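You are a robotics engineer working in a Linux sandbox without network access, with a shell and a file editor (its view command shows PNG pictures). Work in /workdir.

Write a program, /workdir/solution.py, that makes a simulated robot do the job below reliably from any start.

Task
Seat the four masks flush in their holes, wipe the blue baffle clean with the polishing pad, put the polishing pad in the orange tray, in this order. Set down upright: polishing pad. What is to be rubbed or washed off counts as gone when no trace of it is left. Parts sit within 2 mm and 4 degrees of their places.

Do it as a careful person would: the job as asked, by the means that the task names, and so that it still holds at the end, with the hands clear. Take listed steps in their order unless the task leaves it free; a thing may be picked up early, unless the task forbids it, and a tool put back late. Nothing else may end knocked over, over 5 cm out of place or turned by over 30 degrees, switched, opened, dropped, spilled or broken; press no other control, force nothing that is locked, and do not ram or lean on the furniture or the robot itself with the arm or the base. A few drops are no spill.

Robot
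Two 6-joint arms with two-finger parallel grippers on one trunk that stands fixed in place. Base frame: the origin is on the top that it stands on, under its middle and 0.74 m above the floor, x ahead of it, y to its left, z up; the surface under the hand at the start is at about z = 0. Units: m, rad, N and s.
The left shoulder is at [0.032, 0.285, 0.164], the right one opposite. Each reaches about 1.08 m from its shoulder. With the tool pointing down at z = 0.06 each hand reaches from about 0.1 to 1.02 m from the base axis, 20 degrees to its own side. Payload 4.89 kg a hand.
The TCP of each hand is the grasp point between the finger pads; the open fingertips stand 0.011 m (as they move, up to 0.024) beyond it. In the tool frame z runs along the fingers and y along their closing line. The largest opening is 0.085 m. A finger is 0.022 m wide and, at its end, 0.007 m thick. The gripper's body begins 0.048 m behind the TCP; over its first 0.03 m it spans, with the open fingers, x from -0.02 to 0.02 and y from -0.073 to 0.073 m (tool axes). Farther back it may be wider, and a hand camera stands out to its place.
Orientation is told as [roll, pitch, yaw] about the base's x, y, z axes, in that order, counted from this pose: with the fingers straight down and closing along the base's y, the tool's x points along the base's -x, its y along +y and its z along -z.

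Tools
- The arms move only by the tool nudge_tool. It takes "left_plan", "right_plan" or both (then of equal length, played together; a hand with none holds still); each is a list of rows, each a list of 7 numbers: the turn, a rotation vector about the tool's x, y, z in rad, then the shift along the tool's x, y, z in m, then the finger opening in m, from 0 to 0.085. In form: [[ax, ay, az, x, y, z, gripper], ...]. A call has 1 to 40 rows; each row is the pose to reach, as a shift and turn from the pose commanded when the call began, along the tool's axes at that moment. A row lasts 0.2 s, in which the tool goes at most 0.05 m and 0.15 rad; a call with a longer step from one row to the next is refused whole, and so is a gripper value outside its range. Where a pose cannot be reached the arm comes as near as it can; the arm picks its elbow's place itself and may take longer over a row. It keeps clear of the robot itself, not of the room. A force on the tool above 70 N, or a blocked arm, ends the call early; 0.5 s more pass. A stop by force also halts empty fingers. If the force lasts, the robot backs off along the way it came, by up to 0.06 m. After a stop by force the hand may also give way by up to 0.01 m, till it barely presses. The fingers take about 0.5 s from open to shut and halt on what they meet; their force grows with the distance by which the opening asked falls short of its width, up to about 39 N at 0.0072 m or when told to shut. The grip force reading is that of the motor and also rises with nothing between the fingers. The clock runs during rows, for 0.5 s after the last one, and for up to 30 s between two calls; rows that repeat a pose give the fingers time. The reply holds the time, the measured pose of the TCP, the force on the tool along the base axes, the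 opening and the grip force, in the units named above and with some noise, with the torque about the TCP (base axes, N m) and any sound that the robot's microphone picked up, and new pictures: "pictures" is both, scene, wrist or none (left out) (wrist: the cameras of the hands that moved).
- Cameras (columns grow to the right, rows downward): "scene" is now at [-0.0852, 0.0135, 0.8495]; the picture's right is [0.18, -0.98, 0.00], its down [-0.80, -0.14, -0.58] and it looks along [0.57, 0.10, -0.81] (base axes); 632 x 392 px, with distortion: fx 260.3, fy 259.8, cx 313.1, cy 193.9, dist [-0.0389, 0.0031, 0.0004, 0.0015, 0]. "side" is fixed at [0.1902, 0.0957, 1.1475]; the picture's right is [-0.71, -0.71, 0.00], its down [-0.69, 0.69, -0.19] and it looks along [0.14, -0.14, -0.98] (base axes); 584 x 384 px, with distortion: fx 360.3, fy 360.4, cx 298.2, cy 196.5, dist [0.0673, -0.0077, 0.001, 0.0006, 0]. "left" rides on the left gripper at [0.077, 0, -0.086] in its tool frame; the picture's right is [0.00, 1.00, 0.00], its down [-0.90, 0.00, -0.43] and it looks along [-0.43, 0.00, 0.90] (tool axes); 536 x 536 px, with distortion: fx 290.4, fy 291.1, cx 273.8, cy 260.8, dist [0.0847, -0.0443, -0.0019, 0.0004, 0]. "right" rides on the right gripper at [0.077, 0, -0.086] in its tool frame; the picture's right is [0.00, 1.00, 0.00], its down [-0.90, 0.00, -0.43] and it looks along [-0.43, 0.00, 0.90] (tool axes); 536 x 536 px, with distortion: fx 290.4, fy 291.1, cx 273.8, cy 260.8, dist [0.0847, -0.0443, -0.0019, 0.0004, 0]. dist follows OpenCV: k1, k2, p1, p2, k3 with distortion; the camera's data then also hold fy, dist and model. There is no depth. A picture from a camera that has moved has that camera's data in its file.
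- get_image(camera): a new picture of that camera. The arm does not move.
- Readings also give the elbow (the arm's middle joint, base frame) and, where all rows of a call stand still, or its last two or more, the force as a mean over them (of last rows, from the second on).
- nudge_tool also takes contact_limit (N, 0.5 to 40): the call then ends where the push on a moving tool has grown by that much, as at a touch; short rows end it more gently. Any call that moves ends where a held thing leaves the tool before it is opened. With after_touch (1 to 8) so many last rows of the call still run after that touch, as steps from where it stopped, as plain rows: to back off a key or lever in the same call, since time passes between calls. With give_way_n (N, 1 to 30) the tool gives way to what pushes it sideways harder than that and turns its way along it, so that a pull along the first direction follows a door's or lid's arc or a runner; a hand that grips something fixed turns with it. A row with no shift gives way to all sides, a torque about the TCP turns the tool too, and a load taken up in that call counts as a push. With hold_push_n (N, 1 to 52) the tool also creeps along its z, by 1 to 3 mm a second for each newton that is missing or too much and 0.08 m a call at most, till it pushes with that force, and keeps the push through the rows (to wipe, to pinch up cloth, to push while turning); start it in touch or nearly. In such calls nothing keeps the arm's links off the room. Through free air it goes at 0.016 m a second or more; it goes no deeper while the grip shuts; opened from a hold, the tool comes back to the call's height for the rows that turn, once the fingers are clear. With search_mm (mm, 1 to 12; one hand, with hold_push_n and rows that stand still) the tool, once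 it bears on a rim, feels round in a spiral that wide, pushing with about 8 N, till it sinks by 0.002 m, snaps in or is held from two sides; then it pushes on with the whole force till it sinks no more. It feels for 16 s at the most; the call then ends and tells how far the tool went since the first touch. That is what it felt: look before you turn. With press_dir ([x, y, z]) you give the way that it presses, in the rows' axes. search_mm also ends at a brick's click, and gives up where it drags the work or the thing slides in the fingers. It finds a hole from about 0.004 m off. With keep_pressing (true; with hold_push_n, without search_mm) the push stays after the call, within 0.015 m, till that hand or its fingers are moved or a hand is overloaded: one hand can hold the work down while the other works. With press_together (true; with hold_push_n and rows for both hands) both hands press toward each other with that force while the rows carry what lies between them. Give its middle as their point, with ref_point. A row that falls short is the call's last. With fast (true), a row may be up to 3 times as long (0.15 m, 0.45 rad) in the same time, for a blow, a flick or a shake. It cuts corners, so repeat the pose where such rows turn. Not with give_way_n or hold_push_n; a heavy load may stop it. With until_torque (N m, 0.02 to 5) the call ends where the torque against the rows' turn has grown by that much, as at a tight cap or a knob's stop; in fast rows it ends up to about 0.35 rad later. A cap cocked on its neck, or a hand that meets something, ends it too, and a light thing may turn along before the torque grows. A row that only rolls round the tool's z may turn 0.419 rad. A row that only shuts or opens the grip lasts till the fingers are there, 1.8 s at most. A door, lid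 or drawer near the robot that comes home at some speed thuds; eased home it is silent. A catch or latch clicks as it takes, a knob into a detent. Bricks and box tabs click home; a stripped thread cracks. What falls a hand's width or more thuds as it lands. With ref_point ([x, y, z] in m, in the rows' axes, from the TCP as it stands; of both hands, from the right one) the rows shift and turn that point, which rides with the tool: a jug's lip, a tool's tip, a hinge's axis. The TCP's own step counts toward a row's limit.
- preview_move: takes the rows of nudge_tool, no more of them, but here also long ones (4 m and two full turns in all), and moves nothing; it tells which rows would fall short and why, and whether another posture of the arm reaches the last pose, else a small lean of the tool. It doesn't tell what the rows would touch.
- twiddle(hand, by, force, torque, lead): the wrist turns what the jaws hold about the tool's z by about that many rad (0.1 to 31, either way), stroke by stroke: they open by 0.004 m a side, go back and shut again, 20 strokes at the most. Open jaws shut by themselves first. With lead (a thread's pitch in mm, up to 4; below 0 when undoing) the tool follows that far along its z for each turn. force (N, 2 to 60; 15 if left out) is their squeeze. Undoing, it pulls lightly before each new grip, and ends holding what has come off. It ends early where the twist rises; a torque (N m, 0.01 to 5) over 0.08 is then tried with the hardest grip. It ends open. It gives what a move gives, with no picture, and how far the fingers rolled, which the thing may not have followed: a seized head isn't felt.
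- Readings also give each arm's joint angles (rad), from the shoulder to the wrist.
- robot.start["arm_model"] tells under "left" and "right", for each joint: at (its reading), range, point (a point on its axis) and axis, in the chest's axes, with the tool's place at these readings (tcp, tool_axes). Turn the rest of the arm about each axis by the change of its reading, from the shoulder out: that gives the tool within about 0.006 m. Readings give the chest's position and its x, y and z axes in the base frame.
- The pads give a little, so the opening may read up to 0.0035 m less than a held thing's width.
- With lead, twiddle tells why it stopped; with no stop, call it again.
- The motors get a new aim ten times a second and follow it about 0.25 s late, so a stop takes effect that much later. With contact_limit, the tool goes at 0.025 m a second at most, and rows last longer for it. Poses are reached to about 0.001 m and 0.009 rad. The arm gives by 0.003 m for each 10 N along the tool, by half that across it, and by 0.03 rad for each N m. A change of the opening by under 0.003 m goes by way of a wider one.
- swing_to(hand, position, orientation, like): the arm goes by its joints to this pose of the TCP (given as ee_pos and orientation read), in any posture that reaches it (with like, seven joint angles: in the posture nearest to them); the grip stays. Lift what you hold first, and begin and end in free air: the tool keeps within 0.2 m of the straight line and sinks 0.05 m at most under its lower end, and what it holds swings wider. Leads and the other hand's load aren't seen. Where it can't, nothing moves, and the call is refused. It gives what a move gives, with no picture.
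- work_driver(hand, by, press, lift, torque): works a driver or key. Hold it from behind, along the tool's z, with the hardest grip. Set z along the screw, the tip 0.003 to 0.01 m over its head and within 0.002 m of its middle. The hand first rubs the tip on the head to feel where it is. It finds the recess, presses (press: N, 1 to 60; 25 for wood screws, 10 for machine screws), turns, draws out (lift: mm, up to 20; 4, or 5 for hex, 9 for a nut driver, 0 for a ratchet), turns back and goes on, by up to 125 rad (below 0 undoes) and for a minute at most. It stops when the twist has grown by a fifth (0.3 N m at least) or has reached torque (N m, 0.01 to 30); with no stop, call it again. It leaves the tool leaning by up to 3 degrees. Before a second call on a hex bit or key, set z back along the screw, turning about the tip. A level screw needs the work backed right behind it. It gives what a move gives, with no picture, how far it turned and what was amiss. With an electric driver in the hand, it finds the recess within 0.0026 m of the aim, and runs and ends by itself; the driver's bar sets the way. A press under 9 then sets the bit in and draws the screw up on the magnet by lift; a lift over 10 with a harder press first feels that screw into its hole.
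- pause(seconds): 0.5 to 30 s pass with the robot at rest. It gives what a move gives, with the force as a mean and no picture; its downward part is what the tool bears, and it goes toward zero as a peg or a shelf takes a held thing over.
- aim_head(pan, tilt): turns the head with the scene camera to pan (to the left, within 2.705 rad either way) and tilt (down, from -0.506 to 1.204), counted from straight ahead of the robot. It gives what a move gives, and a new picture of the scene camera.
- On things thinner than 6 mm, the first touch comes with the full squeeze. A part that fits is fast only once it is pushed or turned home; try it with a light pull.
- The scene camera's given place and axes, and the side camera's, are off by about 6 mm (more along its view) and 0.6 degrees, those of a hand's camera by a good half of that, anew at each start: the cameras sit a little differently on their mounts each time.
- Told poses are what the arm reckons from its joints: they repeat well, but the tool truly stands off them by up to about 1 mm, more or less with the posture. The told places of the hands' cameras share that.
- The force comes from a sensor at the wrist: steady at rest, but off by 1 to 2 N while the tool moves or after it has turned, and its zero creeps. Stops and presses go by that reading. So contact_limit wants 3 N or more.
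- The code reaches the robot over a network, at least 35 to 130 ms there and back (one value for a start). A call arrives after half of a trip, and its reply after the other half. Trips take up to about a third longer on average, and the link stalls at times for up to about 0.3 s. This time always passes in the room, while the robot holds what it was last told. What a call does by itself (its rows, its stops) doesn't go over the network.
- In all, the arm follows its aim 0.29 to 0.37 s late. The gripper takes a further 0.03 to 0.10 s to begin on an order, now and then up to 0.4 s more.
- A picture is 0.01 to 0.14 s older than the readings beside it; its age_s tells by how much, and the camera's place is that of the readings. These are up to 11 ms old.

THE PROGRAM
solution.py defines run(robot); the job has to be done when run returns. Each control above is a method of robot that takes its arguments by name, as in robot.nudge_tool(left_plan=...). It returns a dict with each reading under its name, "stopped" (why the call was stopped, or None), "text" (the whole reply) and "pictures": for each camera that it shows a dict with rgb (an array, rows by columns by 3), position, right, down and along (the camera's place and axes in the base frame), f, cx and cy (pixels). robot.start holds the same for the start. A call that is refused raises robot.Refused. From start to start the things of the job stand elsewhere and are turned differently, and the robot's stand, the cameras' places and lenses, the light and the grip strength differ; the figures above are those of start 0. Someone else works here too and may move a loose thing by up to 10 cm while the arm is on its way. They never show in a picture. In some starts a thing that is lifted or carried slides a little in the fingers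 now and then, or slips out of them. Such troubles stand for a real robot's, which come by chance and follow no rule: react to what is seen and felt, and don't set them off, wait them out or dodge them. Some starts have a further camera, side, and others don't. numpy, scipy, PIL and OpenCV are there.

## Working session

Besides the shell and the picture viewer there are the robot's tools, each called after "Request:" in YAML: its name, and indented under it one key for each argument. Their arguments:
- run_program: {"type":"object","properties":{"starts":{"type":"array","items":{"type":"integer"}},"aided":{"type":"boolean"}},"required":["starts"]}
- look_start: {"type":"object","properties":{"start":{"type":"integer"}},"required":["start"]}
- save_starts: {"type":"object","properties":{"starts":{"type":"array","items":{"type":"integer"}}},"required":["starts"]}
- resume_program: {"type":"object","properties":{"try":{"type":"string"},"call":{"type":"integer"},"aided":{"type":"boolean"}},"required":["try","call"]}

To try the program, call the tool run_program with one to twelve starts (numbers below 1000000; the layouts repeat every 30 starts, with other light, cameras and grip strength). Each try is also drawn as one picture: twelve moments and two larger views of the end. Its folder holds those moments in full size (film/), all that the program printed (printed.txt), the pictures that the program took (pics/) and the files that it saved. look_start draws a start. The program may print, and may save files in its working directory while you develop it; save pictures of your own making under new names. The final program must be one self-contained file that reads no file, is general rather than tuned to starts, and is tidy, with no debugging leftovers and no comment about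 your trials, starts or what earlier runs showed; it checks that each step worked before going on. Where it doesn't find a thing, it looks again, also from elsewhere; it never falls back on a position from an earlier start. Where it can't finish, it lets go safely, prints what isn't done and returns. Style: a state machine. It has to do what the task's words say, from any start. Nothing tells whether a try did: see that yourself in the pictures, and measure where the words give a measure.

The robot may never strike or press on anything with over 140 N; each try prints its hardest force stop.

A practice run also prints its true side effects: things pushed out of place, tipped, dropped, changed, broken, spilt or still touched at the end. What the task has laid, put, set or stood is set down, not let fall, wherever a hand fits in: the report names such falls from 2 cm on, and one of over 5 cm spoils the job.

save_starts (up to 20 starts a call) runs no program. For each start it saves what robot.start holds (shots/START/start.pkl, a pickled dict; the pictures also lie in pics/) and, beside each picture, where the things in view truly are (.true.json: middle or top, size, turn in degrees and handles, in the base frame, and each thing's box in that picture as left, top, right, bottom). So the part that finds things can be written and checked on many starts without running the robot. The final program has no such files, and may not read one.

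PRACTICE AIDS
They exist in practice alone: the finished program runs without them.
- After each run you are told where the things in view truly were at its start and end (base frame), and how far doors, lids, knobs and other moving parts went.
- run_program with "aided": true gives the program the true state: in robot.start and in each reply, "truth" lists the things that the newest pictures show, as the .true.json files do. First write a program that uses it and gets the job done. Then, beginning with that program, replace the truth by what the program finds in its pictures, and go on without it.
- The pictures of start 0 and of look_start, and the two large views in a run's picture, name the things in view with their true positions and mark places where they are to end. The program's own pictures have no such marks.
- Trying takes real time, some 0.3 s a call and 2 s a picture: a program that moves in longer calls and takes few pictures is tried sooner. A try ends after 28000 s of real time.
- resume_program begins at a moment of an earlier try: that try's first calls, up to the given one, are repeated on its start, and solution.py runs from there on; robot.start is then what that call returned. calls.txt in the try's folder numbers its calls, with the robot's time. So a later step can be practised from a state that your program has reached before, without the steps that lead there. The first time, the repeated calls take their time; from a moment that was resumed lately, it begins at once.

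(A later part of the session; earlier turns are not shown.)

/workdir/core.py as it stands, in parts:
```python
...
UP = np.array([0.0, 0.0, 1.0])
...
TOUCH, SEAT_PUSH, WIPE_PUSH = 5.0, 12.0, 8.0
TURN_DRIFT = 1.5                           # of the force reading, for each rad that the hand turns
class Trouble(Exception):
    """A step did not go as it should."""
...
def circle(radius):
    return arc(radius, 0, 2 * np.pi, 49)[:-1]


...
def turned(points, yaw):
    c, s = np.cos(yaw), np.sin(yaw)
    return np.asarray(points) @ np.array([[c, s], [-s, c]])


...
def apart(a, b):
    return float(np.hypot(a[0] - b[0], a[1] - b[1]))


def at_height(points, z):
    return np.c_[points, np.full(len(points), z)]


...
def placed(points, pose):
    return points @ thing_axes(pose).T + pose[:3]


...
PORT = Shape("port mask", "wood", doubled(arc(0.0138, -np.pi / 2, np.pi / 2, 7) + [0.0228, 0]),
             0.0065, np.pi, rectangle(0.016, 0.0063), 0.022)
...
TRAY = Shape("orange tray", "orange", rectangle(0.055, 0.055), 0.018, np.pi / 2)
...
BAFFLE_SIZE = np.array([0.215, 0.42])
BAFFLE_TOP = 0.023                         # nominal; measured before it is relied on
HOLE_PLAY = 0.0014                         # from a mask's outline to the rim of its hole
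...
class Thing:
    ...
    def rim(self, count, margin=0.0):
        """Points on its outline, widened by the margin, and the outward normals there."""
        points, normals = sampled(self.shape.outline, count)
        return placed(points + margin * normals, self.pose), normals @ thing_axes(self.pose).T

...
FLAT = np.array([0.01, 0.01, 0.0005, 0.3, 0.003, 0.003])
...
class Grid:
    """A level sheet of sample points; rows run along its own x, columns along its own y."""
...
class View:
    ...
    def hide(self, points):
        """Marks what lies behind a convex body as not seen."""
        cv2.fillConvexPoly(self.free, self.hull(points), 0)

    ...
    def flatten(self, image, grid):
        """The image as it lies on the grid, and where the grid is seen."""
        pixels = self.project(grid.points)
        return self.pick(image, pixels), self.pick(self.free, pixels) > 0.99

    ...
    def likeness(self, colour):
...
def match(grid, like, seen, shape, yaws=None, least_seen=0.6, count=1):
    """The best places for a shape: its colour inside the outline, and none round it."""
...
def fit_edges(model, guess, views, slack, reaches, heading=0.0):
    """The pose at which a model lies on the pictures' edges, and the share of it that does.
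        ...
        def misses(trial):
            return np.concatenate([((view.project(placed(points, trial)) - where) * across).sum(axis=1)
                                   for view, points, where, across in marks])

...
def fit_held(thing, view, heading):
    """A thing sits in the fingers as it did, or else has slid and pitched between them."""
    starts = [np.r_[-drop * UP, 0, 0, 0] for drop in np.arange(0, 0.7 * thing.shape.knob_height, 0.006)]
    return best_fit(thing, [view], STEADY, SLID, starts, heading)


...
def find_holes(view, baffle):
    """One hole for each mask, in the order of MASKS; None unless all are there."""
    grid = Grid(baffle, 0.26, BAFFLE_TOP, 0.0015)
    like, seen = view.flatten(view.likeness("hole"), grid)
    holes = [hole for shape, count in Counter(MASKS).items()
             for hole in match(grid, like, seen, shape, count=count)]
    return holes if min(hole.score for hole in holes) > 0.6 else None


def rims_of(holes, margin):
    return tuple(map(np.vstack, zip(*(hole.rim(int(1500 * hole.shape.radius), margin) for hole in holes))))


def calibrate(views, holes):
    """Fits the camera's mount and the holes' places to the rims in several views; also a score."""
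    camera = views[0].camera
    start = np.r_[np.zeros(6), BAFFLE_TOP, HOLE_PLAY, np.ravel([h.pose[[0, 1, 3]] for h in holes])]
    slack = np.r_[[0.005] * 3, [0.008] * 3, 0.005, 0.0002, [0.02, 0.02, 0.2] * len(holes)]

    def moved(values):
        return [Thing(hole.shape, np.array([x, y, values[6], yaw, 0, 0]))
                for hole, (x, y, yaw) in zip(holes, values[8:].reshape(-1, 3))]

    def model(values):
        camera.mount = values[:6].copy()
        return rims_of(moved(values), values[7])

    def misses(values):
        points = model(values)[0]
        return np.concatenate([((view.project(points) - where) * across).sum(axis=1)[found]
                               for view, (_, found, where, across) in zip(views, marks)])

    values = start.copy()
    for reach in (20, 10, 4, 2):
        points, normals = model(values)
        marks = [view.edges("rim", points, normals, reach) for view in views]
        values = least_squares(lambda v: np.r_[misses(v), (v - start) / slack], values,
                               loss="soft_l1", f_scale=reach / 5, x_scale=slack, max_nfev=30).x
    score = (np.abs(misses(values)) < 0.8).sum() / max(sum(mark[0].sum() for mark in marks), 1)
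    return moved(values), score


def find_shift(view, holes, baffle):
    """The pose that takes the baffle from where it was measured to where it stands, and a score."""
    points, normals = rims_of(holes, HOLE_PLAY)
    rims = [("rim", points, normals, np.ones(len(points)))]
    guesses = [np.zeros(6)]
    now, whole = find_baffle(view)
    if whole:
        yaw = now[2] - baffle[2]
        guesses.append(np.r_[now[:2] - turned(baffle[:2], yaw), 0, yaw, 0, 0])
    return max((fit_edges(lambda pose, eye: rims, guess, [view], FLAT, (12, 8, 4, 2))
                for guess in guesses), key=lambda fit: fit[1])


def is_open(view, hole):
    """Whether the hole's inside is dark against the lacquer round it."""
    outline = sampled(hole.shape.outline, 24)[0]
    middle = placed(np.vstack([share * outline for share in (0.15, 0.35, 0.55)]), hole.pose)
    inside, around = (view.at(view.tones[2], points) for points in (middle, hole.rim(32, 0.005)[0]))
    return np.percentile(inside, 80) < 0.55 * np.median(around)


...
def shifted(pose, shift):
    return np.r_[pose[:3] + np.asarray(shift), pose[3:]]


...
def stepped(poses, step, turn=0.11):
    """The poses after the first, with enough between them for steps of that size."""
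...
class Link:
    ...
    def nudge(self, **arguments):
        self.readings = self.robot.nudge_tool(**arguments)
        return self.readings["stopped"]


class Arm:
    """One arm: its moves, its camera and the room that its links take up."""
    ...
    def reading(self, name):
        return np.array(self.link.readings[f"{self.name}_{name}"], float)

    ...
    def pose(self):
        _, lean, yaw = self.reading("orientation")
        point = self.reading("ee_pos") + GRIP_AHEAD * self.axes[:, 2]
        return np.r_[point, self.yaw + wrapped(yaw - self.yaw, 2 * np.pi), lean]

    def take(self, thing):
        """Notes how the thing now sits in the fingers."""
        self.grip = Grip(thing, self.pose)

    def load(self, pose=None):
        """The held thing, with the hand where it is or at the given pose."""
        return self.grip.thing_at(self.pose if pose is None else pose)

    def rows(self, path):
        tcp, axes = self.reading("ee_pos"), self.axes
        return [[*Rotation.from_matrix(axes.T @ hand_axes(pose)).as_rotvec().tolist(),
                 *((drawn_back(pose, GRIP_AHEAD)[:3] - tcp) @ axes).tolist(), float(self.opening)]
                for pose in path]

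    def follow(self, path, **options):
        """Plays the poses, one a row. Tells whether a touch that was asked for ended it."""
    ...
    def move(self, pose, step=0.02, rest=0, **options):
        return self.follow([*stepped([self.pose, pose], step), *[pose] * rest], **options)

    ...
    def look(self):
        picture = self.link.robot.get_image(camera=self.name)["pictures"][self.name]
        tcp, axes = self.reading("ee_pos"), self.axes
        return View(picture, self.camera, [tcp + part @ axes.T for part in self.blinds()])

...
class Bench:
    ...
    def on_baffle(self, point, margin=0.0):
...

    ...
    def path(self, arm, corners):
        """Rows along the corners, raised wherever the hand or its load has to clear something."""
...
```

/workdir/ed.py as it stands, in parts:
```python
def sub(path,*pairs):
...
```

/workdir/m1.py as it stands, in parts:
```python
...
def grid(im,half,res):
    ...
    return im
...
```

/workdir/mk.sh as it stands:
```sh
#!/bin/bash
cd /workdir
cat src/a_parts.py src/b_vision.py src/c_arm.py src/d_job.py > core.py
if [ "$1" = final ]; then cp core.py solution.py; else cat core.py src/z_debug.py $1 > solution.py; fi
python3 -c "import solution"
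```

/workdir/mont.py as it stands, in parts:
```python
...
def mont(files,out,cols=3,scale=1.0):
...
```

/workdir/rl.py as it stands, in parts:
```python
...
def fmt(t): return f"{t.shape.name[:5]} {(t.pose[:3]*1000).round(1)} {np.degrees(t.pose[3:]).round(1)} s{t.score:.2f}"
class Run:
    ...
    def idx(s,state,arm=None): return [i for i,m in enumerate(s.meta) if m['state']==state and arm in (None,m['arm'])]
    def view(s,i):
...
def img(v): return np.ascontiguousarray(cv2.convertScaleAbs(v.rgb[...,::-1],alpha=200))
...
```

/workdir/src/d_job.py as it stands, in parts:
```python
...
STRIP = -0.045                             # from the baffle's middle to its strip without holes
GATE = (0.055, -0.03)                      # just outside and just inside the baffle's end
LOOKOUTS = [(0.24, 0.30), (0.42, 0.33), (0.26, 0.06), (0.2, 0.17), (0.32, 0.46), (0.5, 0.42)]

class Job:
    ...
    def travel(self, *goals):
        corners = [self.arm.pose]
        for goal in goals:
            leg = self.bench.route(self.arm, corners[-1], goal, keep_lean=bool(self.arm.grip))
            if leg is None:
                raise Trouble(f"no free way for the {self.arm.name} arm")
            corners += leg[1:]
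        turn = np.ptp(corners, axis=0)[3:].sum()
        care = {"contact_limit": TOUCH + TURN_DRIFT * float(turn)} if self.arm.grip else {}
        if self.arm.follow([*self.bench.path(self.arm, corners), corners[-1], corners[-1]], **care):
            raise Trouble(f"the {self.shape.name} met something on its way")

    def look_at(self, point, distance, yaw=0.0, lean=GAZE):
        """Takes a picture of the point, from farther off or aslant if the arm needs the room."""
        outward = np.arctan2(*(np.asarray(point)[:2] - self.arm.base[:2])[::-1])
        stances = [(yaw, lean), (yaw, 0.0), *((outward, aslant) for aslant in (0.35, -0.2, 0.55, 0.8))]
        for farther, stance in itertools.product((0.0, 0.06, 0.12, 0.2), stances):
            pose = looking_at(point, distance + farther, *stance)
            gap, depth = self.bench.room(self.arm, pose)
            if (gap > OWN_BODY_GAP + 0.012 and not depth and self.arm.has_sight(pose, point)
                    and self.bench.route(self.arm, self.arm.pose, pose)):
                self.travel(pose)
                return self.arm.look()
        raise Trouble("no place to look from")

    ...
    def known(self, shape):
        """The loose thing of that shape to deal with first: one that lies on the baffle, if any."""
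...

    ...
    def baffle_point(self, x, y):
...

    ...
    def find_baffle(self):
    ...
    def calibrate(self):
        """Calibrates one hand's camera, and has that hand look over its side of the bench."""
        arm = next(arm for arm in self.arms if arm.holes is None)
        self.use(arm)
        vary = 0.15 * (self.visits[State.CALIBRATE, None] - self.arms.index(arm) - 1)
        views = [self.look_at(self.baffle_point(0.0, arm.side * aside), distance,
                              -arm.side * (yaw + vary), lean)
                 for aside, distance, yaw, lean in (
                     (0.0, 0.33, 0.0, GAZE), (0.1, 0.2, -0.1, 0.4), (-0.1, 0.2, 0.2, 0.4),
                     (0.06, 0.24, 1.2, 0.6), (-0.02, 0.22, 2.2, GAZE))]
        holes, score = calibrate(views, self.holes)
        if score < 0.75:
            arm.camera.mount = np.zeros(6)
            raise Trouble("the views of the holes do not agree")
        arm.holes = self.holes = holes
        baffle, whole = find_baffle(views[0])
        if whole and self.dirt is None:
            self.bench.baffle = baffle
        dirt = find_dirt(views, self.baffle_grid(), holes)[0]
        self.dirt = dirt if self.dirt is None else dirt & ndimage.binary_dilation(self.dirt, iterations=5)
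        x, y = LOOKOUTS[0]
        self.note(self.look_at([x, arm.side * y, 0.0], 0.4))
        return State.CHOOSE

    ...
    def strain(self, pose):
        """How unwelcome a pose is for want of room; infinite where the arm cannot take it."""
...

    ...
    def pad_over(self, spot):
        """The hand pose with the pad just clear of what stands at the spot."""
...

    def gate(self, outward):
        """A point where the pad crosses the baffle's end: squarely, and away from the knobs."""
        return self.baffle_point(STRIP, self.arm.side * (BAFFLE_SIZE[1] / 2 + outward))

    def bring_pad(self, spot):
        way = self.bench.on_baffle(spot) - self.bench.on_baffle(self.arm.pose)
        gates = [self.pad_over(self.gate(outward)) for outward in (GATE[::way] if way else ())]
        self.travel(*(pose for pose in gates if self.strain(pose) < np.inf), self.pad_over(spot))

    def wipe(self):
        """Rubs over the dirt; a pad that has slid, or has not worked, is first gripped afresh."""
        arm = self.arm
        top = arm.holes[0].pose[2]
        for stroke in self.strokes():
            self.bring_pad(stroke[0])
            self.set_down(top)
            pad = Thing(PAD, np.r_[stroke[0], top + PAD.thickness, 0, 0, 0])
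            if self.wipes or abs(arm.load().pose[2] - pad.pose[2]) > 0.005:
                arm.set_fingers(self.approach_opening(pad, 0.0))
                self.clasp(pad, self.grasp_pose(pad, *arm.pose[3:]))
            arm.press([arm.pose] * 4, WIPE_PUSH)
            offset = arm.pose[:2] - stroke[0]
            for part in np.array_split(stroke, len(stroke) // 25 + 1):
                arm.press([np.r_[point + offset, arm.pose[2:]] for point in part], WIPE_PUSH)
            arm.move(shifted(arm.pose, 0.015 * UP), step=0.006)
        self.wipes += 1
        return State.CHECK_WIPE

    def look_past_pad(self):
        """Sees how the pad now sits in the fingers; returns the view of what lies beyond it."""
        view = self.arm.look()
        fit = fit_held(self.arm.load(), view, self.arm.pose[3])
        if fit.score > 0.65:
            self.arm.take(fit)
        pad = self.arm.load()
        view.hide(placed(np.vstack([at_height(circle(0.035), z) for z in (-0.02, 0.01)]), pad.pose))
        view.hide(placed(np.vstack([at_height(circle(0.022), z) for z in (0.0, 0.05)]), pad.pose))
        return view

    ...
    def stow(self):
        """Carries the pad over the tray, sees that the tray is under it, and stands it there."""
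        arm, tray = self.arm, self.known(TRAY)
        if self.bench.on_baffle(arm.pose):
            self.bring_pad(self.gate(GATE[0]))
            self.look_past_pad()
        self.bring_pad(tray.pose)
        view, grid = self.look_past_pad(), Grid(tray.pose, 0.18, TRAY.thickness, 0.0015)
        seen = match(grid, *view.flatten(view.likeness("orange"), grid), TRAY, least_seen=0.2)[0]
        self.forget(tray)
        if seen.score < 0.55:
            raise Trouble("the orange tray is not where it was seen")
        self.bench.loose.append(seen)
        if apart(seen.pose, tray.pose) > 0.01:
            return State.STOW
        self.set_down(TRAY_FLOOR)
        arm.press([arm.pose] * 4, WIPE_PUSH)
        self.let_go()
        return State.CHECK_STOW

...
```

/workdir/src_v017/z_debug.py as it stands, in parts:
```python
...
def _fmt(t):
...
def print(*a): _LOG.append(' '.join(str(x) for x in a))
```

```bash
cd /workdir && python3 odd.py 017 | cut -c1-190 | uniq -f3 | head -50; f(){ awk "/$2/{f=1} f" runs/$1/log.txt | sed 's/  */ /g; s/; the commanded.*//' | cut -c1-200 | grep -v 'shift\|CHOOSE\|open' | head -$3; echo; }; f 017_start41 'CHECK_WIPE' 32
```

```text
== 017_start30
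[267s c118 v41] SEAT right the port mask bears on the rim; feeling for the hole
[392s c170 v56] CHECK_ALL right  CHECK port [ 330.3 -140.9 20.9] [ 0.3 -2.8 -1.2] s0.83 d [ 0.9 -1.1 -2. ] hi 3.1 TRUE [0.331, -0.14, 0.03] yaw 0.0 tilt 0
== 017_start31
[72s c38 v15] GRIP left grip: the fingers did not shut on the woofer mask
[225s c104 v34] CHECK_GRIP right  held tweet [ 198.5 -258.9 14.4] [45.6 0.8 -1.5] s0.97 d [-0.1 0.2 -5.1] [ 4.9 0.8 -1.5] TRUE [0.199, -0.259, 0.023] yaw 46.0 tilt 1
[225s c104 v34] CHECK_GRIP right the tweeter mask has slid in the fingers
[313s c144 v47] SEAT right the port mask bears on the rim; feeling for the hole
== 017_start32
[246s c107 v37] GRIP right grip: the fingers did not shut on the port mask
[294s c129 v43] SEAT right the port mask bears on the rim; feeling for the hole
== 017_start33
[255s c111 v37] ALIGN right  held port [ 329.9 -140.6 42.7] [180. -3.6 0. ] s0.83 d [ 0.2 -0.3 0.1] [ 0.3 -3.6 0. ] TRUE [0.33, -0.14, 0.05] yaw 0.0 tilt 0
== 017_start36
[267s c120 v42] SEAT right the port mask bears on the rim; feeling for the hole
[346s c148 v47] CHECK_WIPE right  held polis [265.3 73.6 47.8] [-45.1 -0. 0.1] s0.82 d [-0.2 0. -5.4] [ 0.1 -0. 0.3] TRUE [0.265, 0.074, 0.062] yaw -45.0 tilt 0
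== 017_start37
[244s c110 v37] CARRY right  nudge {'contact_limit': 6.30684832466157} w 0.012 port [143.6 152.1 41.1] [-156.1 0.1 -0.1] s1.00 ['right hand out of reach, approached as far as the arm can: ro
[244s c110 v37] CARRY right carry: row 1 steps farther than a row can; nothing moved
[269s c113 v37] PUT_BACK right  nudge {} w 0.012 port [143.9 152. 42.8] [-156.1 0.1 -0.1] s1.00 ['right hand out of reach, approached as far as the arm can: row 1 (row 1: the arm would meet 
[305s c120 v38] CHECK_SEAT right  nudge {} w 0.0851 [0.2743 0.3071 0.0813 0.293 0.398 ] ['right hand out of reach, approached as far as the arm can: row 12 (row 12: the arm would meet the ot
[305s c120 v38] CHECK_SEAT right  nudge {} w 0.0851 [0.2568 0.3042 0.0941 0.291 0.164 ] ['right hand out of reach, approached as far as the arm can: row 3 (row 3: the arm would meet the othe
[305s c120 v38] CHECK_SEAT right  CHECK port [198.6 287. 24.1] [35. 1.4 1.5] s0.06 d [ 1.4 -2.2 0.6] hi 1.3 TRUE [0.246, -0.367, 0.013] yaw -16.0 tilt 0
[305s c120 v38] CHECK_SEAT right the port mask does not sit flush
[315s c126 v41] CHECK_SEAT right  nudge {} w 0.0851 [0.2495 0.325 0.0906 0.597 0.19 ] ['right hand out of reach, approached as far as the arm can: row 3 (row 3: the arm would meet the other 
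[315s c126 v41] CHECK_SEAT right  CHECK port [193.1 283.9 23.1] [31.9 -0.4 0.5] s0.07 d [-4. -5.3 -0.4] hi 0.8 TRUE [0.246, -0.367, 0.013] yaw -16.0 tilt 0
[315s c126 v41] CHECK_SEAT right the port mask does not sit flush
[327s c132 v44] CHECK_SEAT right  nudge {} w 0.0851 [0.2574 0.2892 0.0917 0.002 0.166 ] ['right hand out of reach, approached as far as the arm can: row 3 (row 3: the arm would meet the othe
[327s c132 v44] CHECK_SEAT right  CHECK port [191.2 286. 21.4] [41.6 1. 0.3] s0.04 d [-6. -3.2 -2.1] hi 2.6 TRUE [0.246, -0.367, 0.013] yaw -16.0 tilt 0
[327s c132 v44] CHECK_SEAT right the port mask does not sit flush
[337s c138 v47] CHECK_SEAT right  nudge {} w 0.0851 [0.2739 0.3083 0.0822 0.297 0.391 ] ['right hand out of reach, approached as far as the arm can: row 12 (row 12: the arm would meet the ot
[337s c138 v47] CHECK_SEAT right  nudge {} w 0.0851 [0.2568 0.3055 0.0942 0.293 0.167 ] ['right hand out of reach, approached as far as the arm can: row 3 (row 3: the arm would meet the othe
[337s c138 v47] CHECK_SEAT right  CHECK port [194.3 288.1 25.5] [42.3 0.7 -0.3] s0.05 d [-2.9 -1.1 2. ] hi 2.4 TRUE [0.246, -0.367, 0.013] yaw -16.0 tilt 0
[337s c138 v47] CHECK_SEAT right the port mask does not sit flush
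[348s c144 v50] CHECK_SEAT right  nudge {} w 0.0851 [0.2499 0.3256 0.0901 0.6 0.197 ] ['right hand out of reach, approached as far as the arm can: row 3 (row 3: the arm would meet the other 
[348s c144 v50] CHECK_SEAT right  CHECK port [195.8 284.9 23.5] [29.7 0.1 -0.2] s0.06 d [-1.4 -4.3 0. ] hi 0.1 TRUE [0.246, -0.367, 0.013] yaw -16.0 tilt 0
[348s c144 v50] CHECK_SEAT right the port mask does not sit flush
[359s c150 v53] CHECK_SEAT right  nudge {} w 0.0851 [ 0.2582 0.2894 0.0922 -0.005 0.162 ] ['right hand out of reach, approached as far as the arm can: row 3 (row 3: the arm would meet the ot
[359s c150 v53] CHECK_SEAT right  CHECK port [195.8 283.9 24.7] [29. -1.2 0.8] s0.05 d [-1.3 -5.3 1.2] hi 2.1 TRUE [0.246, -0.367, 0.013] yaw -16.0 tilt 0
[359s c150 v53] CHECK_SEAT right the port mask does not sit flush
[370s c156 v56] CHECK_SEAT right  nudge {} w 0.0851 [0.2736 0.3065 0.0805 0.291 0.394 ] ['right hand out of reach, approached as far as the arm can: row 12 (row 12: the arm would meet the ot
[370s c156 v56] CHECK_SEAT right  nudge {} w 0.0851 [0.2568 0.3044 0.094 0.29 0.164 ] ['right hand out of reach, approached as far as the arm can: row 3 (row 3: the arm would meet the other 
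[370s c156 v56] CHECK_SEAT right  CHECK port [198. 286.8 20.2] [36. 2.8 -1.2] s0.06 d [ 0.8 -2.4 -3.3] hi 5.0 TRUE [0.246, -0.367, 0.013] yaw -16.0 tilt 0
[370s c156 v56] CHECK_SEAT right the port mask does not sit flush
[381s c162 v59] CHECK_SEAT right  nudge {} w 0.0851 [0.2494 0.3249 0.0918 0.595 0.19 ] ['right hand out of reach, approached as far as the arm can: row 3 (row 3: the arm would meet the other
[381s c162 v59] CHECK_SEAT right  CHECK port [195.5 283.7 23.8] [25.8 -0. -0.2] s0.07 d [-1.7 -5.5 0.3] hi 0.4 TRUE [0.246, -0.367, 0.013] yaw -16.0 tilt 0
[381s c162 v59] CHECK_SEAT right the port mask does not sit flush
[392s c168 v62] CHECK_SEAT right  nudge {} w 0.0851 [0.2573 0.2887 0.0921 0. 0.162 ] ['right hand out of reach, approached as far as the arm can: row 3 (row 3: the arm would meet the other a
[392s c168 v62] CHECK_SEAT right  CHECK port [200.9 287. 24.3] [31.8 -0.5 -0. ] s0.04 d [ 3.7 -2.2 0.8] hi 1.0 TRUE [0.246, -0.367, 0.013] yaw -16.0 tilt 0
[392s c168 v62] CHECK_SEAT right the port mask does not sit flush
[348s cpu34 c148 v47] CHECK_WIPE right
 nudge {'contact_limit': 5.007094197335687} F [-0.9 0.4 0.2] w 0.0319 polis [267.1 177.5 53.3] [ 0. 0. -0.1] s1.00 
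 held polis [266.7 177.4 53.4] [ 0. 0. -0.1] s0.88 d [-0.4 -0.2 0.1] [0. 0. 0.] TRUE [0.267, 0.178, 0.067] yaw 5.0 tilt 0
 nudge {'contact_limit': 5.01044426977148} F [ 0. 0. -0.6] w 0.0319 polis [266.3 125.5 53.5] [-0.3 0. 0.1] s1.00 
 held polis [266.4 125.3 53.5] [-0.3 -0. 0.1] s0.87 d [ 0.1 -0.2 0.1] [-0. -0. 0.] TRUE [0.266, 0.126, 0.067] yaw 5.0 tilt 0
 nudge {'contact_limit': 5.005075635762182} F [ 1.3 0.7 -0.4] w 0.0319 polis [266.3 72.5 52.1] [-0.4 -0. -0.1] s1.00 
 held polis [266.1 72.4 52.1] [-0.4 -0. -0.1] s0.88 d [-0.2 -0.1 -0. ] [ 0. 0. -0.] TRUE [0.266, 0.073, 0.066] yaw 5.0 tilt 0
 nudge {'contact_limit': 5.005539200389822} F [-0.7 -0.6 -0.8] w 0.0319 polis [266.3 20.6 52.3] [-0.4 -0. 0.1] s1.00 
 held polis [266.2 20.7 52.2] [-0.3 -0. 0.1] s0.88 d [-0.1 0. -0.1] [ 0. -0. -0.] TRUE [0.266, 0.021, 0.066] yaw 5.0 tilt 0
 nudge {'contact_limit': 5.005608332210383} F [ 0.2 0.3 -1. ] w 0.0319 polis [267. -32.2 52.7] [-0.3 -0. 0.1] s1.00 
 held polis [267.6 -32.2 52.8] [-0.4 -0. 0.1] s0.85 d [0.6 0.1 0.1] [-0. -0. 0.] TRUE [0.267, -0.032, 0.066] yaw 5.0 tilt 0
 nudge {'contact_limit': 5.005988653213975} F [-0.1 0. -0.7] w 0.0319 polis [266.7 -84.3 52.6] [ 0.2 -0. -0.1] s1.00 
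 held polis [266.4 -83.9 52.6] [ 0.2 -0. -0.1] s0.86 d [-0.3 0.4 -0. ] [ 0. 0. -0.] TRUE [0.266, -0.084, 0.066] yaw 5.0 tilt 0
 dirt 0 judged 21007
[368s cpu34 c160 v53] STOW right
 nudge {'contact_limit': 5.01232427567283} F [0.7 0. 0.5] w 0.0319 polis [ 257.4 -232.3 30.5] [-0.3 -0. -0.3] s1.00 
 held polis [ 257.2 -232.6 30.4] [-0.3 -0. -0.3] s0.87 d [-0.2 -0.3 -0. ] [-0. -0. -0.] TRUE [0.257, -0.232, 0.044] yaw 5.0 tilt 0
 nudge {'contact_limit': 5.0096773761645945} F [ 0. -0.6 -1.2] w 0.0308 polis [ 363.5 -366.3 52.2] [-0.4 -0. 0.2] s1.00 
 held polis [ 362. -366.1 26.7] [-0.3 0. -0.6] s0.80 d [ -1.5 0.3 -25.6] [ 0. 0. -0.8] TRUE [0.362, -0.366, 0.04] yaw 15.0 tilt 1
 tray orang [ 393.3 -439.8 18. ] [18. 0. 0.] s0.75
[385s cpu34 c164 v55] STOW right
 nudge {'contact_limit': 5.018055906049895} F [-0.6 -0.2 -1.1] w 0.0308 polis [ 393.7 -439.3 53.7] [-0.2 0. -0. ] s1.00 
 held polis [ 393.8 -439.3 53.6] [-0.2 -0. -0. ] s0.82 d [ 0.2 -0. -0. ] [ 0. -0. -0.] TRUE [0.394, -0.44, 0.067] yaw 15.0 tilt 1
 nudge {'contact_limit': 5.0} F [0.4 0.8 0.8] w 0.0308 polis [ 394.2 -439.7 21. ] [-0.2 -0. -0.1] s1.00 stopped in row 19 (right hand): the force on the tool change 
 nudge {'hold_push_n': 8.0} F [-0.9 1.7 6. ] w 0.0308 polis [ 394.2 -439.7 20.9] [-0.2 -0. -0.2] s1.00 
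 tray orang [ 396.3 -442.8 18. ] [18. 0. 0.] s0.91
[400s cpu35 c170 v56] CHECK_STOW right
 note polis [ 393.9 -439.8 20.2] [0.2 0.1 2. ] s1.75 | orang [ 395.5 -443.5 18. ] [18. 0. 0.] s0.78
 CHECK polis [ 393.9 -439.8 20.7] [ 1.2 -0.6 0.7] s0.90 d [0. 0. 0.5] hi 0.9 TRUE [0.394, -0.44, 0.034] yaw 14.0 tilt 0
[404s cpu35 c174 v58] CHECK_ALL right
 dirt 0 judged 35221
 CHECK woofe [330.6 -49.7 22.5] [ 0.8 0. -0.2] s0.96 d [ 0.7 -1.3 -0.4] hi 0.7 TRUE [0.33, -0.049, 0.031] yaw -28.0 tilt 0
```

```bash
cd /workdir && head -12 runs/017_start38/log.txt | sed 's/  */ /g' | cut -c1-330; python3 odd.py 017_start39 017_start40 017_start41 | cut -c1-200; cat > t16.py <<'EOF'
from rl import *
r=Run('017_start38'); v=r.view(0); b,w=find_baffle(v); grid = Grid(b, 0.26, BAFFLE_TOP, 0.0015)
like, seen = v.flatten(v.likeness("hole"), grid)
print([fmt(t) for t in match(grid,like,seen,PORT,count=3)])
mont([img(v),cv2.resize(cv2.convertScaleAbs(np.dstack([like,like,seen*.5]),alpha=255),(536,536))],'v/a.png',2,1)
S=[]
for d in sorted(glob.glob('runs/009*')+glob.glob('runs/01*')):
    r=Run(d); v=r.view(0); b,w=find_baffle(v); h=find_holes(v,b); S.append([x.score for x in h])
print(np.percentile(S,[0,5,50],axis=0))
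EOF
python3 t16.py
```

```text
[0s cpu0 c0 v0] READY right
[6s cpu0 c4 v0] FIND_BAFFLE right
[11s cpu1 c6 v1] CALIBRATE right
 mount [ 0.7 0.8 -2.5 -3.3 2.5 -3.7] woofe [330.6 162.2 23.5] [-0.2 0. 0. ] s1.00 | woofe [330.3 -47.8 23.5] [1.8 0. 0. ] s1.00 | tweet [330.4 57.1 23.5] [-0. 0. 0.] s1.00 | port [197.2 289.2 23.5] [34.6 0. 0. ] s1.00 score 0.92
 dirt 6113 judged 50475 [ 0.2097 -0.1496] [0.3667 0.1394]
 note tweet [ 207.7 -250.3 6.5] [32. -0. -0.] s1.93 | port [ 245.8 -367.4 6.4] [163.5 0. -0. ] s1.61 | polis [ 379.8 -244.7 16.4] [ 0. 0. -0.] s1.66 | orang [ 362.3 -370.1 18. ] [0. 0. 0.] s0.95
[34s cpu5 c19 v7] CHOOSE right
[34s cpu5 c19 v7] CALIBRATE right
 mount [ 0.5 -3. 2.9 -3.8 6.2 -5.7] woofe [329.1 162. 22.4] [0.7 0. 0. ] s1.00 | woofe [329. -48.1 22.4] [3. 0. 0.] s1.00 | tweet [329. 57. 22.4] [0.1 0. 0. ] s1.00 | port [197.2 289.2 22.4] [34.6 0. 0. ] s1.00 score 0.97
 dirt 6011 judged 49036 [ 0.2087 -0.1416] [0.3657 0.1394]
 note woofe [183.1 338.9 6.4] [ 0.5 -0. 0. ] s1.94 | woofe [351.8 347.8 6.5] [ 0.3 -0. 0. ] s1.93
[63s cpu9 c33 v13] CHOOSE left
== 017_start39
[350s c146 v45] CHECK_WIPE right  held polis [265.6 128.3 50. ] [-15.2 0. -6.2] s0.88 d [-0.7 -0.2 -3.1] [-0.4 0. -6.5] TRUE [0.266, 0.128, 0.06] yaw -45.0 tilt 0
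== 017_start40
== 017_start41
[218s c89 v30] ALIGN right  held tweet [331.1 55.5 30.1] [14. -0.1 -1.3] s0.95 d [ 0.2 -0.4 -10.5] [14.1 -0.1 -1.4] TRUE [0.332, 0.056, 0.038] yaw 14.0 tilt 0
[368s c160 v53] STOW right  held polis [ 362. -366.1 26.7] [-0.3 0. -0.6] s0.80 d [ -1.5 0.3 -25.6] [ 0. 0. -0.8] TRUE [0.362, -0.366, 0.04] yaw 15.0 tilt 1
[404s c174 v58] CHECK_ALL right  CHECK port [ 330.5 -141.5 21.2] [-0.2 -2.7 -0.8] s0.86 d [ 0.5 -1.1 -1.7] hi 2.7 TRUE [0.33, -0.141, 0.03] yaw -1.0 tilt 0
['port  [201.  282.7  23. ] [9. 0. 0.] s0.85', 'port  [ 328.5 -140.3   23. ] [0. 0. 0.] s0.83', 'port  [351.  282.7  23. ] [0. 0. 0.] s0.64']
[[0.9152 0.9126 0.891  0.8067]
 [0.9356 0.9255 0.9055 0.8313]
 [0.9636 0.9554 0.9415 0.8663]]
```

View /workdir/v/a.png

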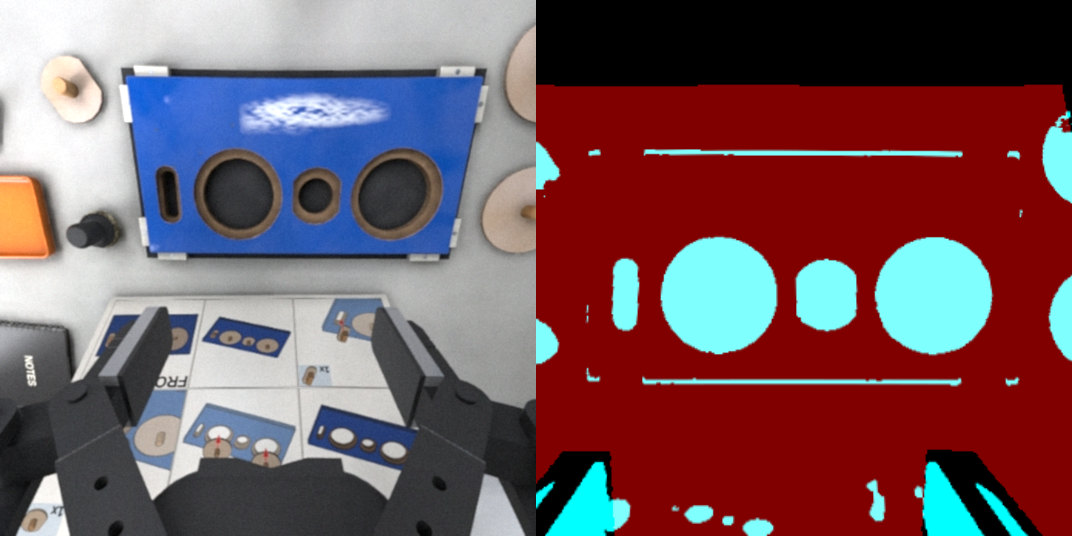

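```bash
cd /workdir && cat > e5.py <<'EOF'
from ed import sub
sub('src/b_vision.py',
'''    like, seen = view.flatten(view.likeness("hole"), grid)
''','''    like, seen = view.flatten(view.likeness("hole"), grid)
    seen &= (np.abs(turned(grid.local, -baffle[2])) < BAFFLE_SIZE / 2).all(axis=2)
''',
('''    score = (np.abs(misses(values)) < 0.8)''','''

def find_shift'''),'''    holes = moved(values)
    camera.mount = values[:6].copy()
    return holes, min(fit_rims([hole], np.zeros(6), views, (2,))[1] for hole in holes)
''',
'''def calibrate(views, holes):
    """Fits the camera's mount and the holes' places to the rims in several views; also a score."""''',
'''def fit_rims(holes, guess, views, reaches):
    """The pose that takes the holes from where they were measured to where they show, and a score."""
    points, normals = rims_of(holes, HOLE_PLAY)
    rims = [("rim", points, normals, np.ones(len(points)))]
    return fit_edges(lambda pose, eye: rims, guess, views, FLAT, reaches)


def calibrate(views, holes):
    """Fits the camera's mount and the holes' places to the rims in several views.

    Returns the holes, and the score of the one that fits worst.
    """''',
('''    points, normals = rims_of(holes, HOLE_PLAY)
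    rims = [("rim", points, normals, np.ones(len(points)))]
    guesses''','''    now, whole'''),'''    guesses = [np.zeros(6)]
''',
('''    return max((fit_edges(lambda pose, eye: rims, guess, [view]''','''

def is_open'''),'''    return max((fit_rims(holes, guess, [view], (12, 8, 4, 2)) for guess in guesses),
               key=lambda fit: fit[1])
''')
sub('src/d_job.py',
('''        turn = np.ptp(corners, axis=0)''','''    def look_at('''),'''        path = self.bench.path(self.arm, corners)
        if self.arm.grip:
            self.carry_along(path)
        else:
            self.arm.follow([*path, path[-1], path[-1]])

    def carry_along(self, path):
        """Follows the path, feeling for obstacles.

        The tray is too light to be felt, so its rim is passed in short legs, and the hand
        rises by as much as the load is seen to have slid down in the fingers.
        """
        arm, tray = self.arm, self.known(TRAY)
        limit = TOUCH + TURN_DRIFT * float(np.ptp(path, axis=0)[3:].sum())
        stops = []
        if tray:
            away = cdist([arm.load(pose).pose[:2] for pose in path], tray.rim(48)[0][:, :2]).min(axis=1)
            stops = np.flatnonzero(away[:-1] < self.shape.radius + 0.015)[::2] + 1
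        lift = np.zeros(5)
        for number, leg in enumerate(np.split(path, stops)):
            if number:
                height = arm.load().pose[2]
                self.see_load()
                slid = height - arm.load().pose[2]
                lift[2] += slid
                if slid > 0.003:
                    arm.move(shifted(arm.pose, slid * UP), step=0.006, rest=1)
            if arm.follow(np.vstack([leg, leg[-1], leg[-1]]) + lift, contact_limit=limit):
                raise Trouble(f"the {self.shape.name} met something on its way")

    def see_load(self):
        """Takes a picture, and notes from it how the load now sits in the fingers."""
        view = self.arm.look()
        fit = fit_held(self.arm.load(), view, self.arm.pose[3])
        if fit.score > 0.6:
            self.arm.take(fit)
        return view

''',
('''        """Sees how the pad now sits''','''        view.hide(placed(np.vstack([at_height(circle(0.035)'''),'''        view, pad = self.see_load(), self.arm.load()
''',
'''        if self.bench.on_baffle(arm.pose):
            self.bring_pad(self.gate(GATE[0]))
            self.look_past_pad()
''','',
('''    def gate(self, outward):''','''    def wipe(self)'''),'''    def bring_pad(self, spot):
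        """Carries the pad to the spot; it crosses the baffle's end squarely, away from the knobs."""
        way = self.bench.on_baffle(spot) - self.bench.on_baffle(self.arm.pose)
        gate = [self.pad_over(self.baffle_point(STRIP, self.arm.side * (BAFFLE_SIZE[1] / 2 + out)))
                for out in ((0.055, -0.03)[::way] if way else ())]
        self.travel(*(pose for pose in gate if self.strain(pose) < np.inf), self.pad_over(spot))

''',
'''GATE = (0.055, -0.03)                      # just outside and just inside the baffle's end
''','')
EOF
python3 e5.py; ./mk.sh; cat > t17.py <<'EOF'
import core
from rl import *
from multiprocessing import Pool
def one(d):
    r=Run(d); v=r.view(0); b,w=find_baffle(v); h=find_holes(v,b); o=[min(x.score for x in h)]
    for a in ('right','left'):
        vs=[r.view(i) for i in r.idx('calibrate',a)[:5]]; h,s=calibrate(vs,h); o+=[fit_rims([x],np.zeros(6),vs,(2,))[1] for x in h]
    return o+[h[3].pose[1]]
with Pool(2) as p: o=np.array(p.map(one,sorted(glob.glob('runs/011*')+glob.glob('runs/017*')+glob.glob('runs/009*'))))
print(np.percentile(o,[0,5,50,100],axis=0).round(3))
EOF
python3 t17.py
```

```text
[[ 0.807  0.961  0.936  0.953  0.867  0.955  0.921  0.964  0.91  -0.142]
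 [ 0.824  0.966  0.959  0.962  0.897  0.958  0.951  0.97   0.925 -0.141]
 [ 0.862  0.978  0.978  0.985  0.936  0.978  0.978  0.985  0.954 -0.14 ]
 [ 0.911  0.991  0.99   0.993  0.971  0.99   0.988  0.995  0.98  -0.139]]
```

```bash
cd /workdir && sed -i 's/if score < 0.75:/if score < 0.7:/' src/d_job.py && cat > src/x_tray.py <<'EOF'


# ======== practice: the pad let slide near the tray on purpose
_follow = Arm.follow
def _bad_follow(arm, path, **options):
    job = _J['job']
    if 'rng' not in _J:
        _J['rng'] = np.random.default_rng(int(abs(job.link.robot.start['left_ee_pos'][0]) * 1e4)); _J['at'] = _J['rng'].uniform(0.05, 0.14)
    path = list(path)
    if arm.grip and 'contact_limit' in options and _J['state'] == 'stow' and apart(path[-1], job.known(TRAY).pose) < _J['at']:
        path = list(stepped([arm.pose, *path], 0.006))
        k = next(k for k, p in enumerate(path) if apart(p, job.known(TRAY).pose) < _J['at']); _J['at'] = -1
        _follow(arm, path[:k + 1], **options)
        print('DROP', _fmt(arm.load()))
        arm.opening = float(arm.reading('width')) + 0.004
        arm.link.nudge(**{arm.name + '_plan': arm.rows([path[k]] * 4)})
        arm.opening = 0.0
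        _follow(arm, [path[k]] * 3)
        path = path[k:]
    return _follow(arm, path, **options)
Arm.follow = _bad_follow
EOF
./mk.sh src/x_tray.py
```

```text
(no output)
```

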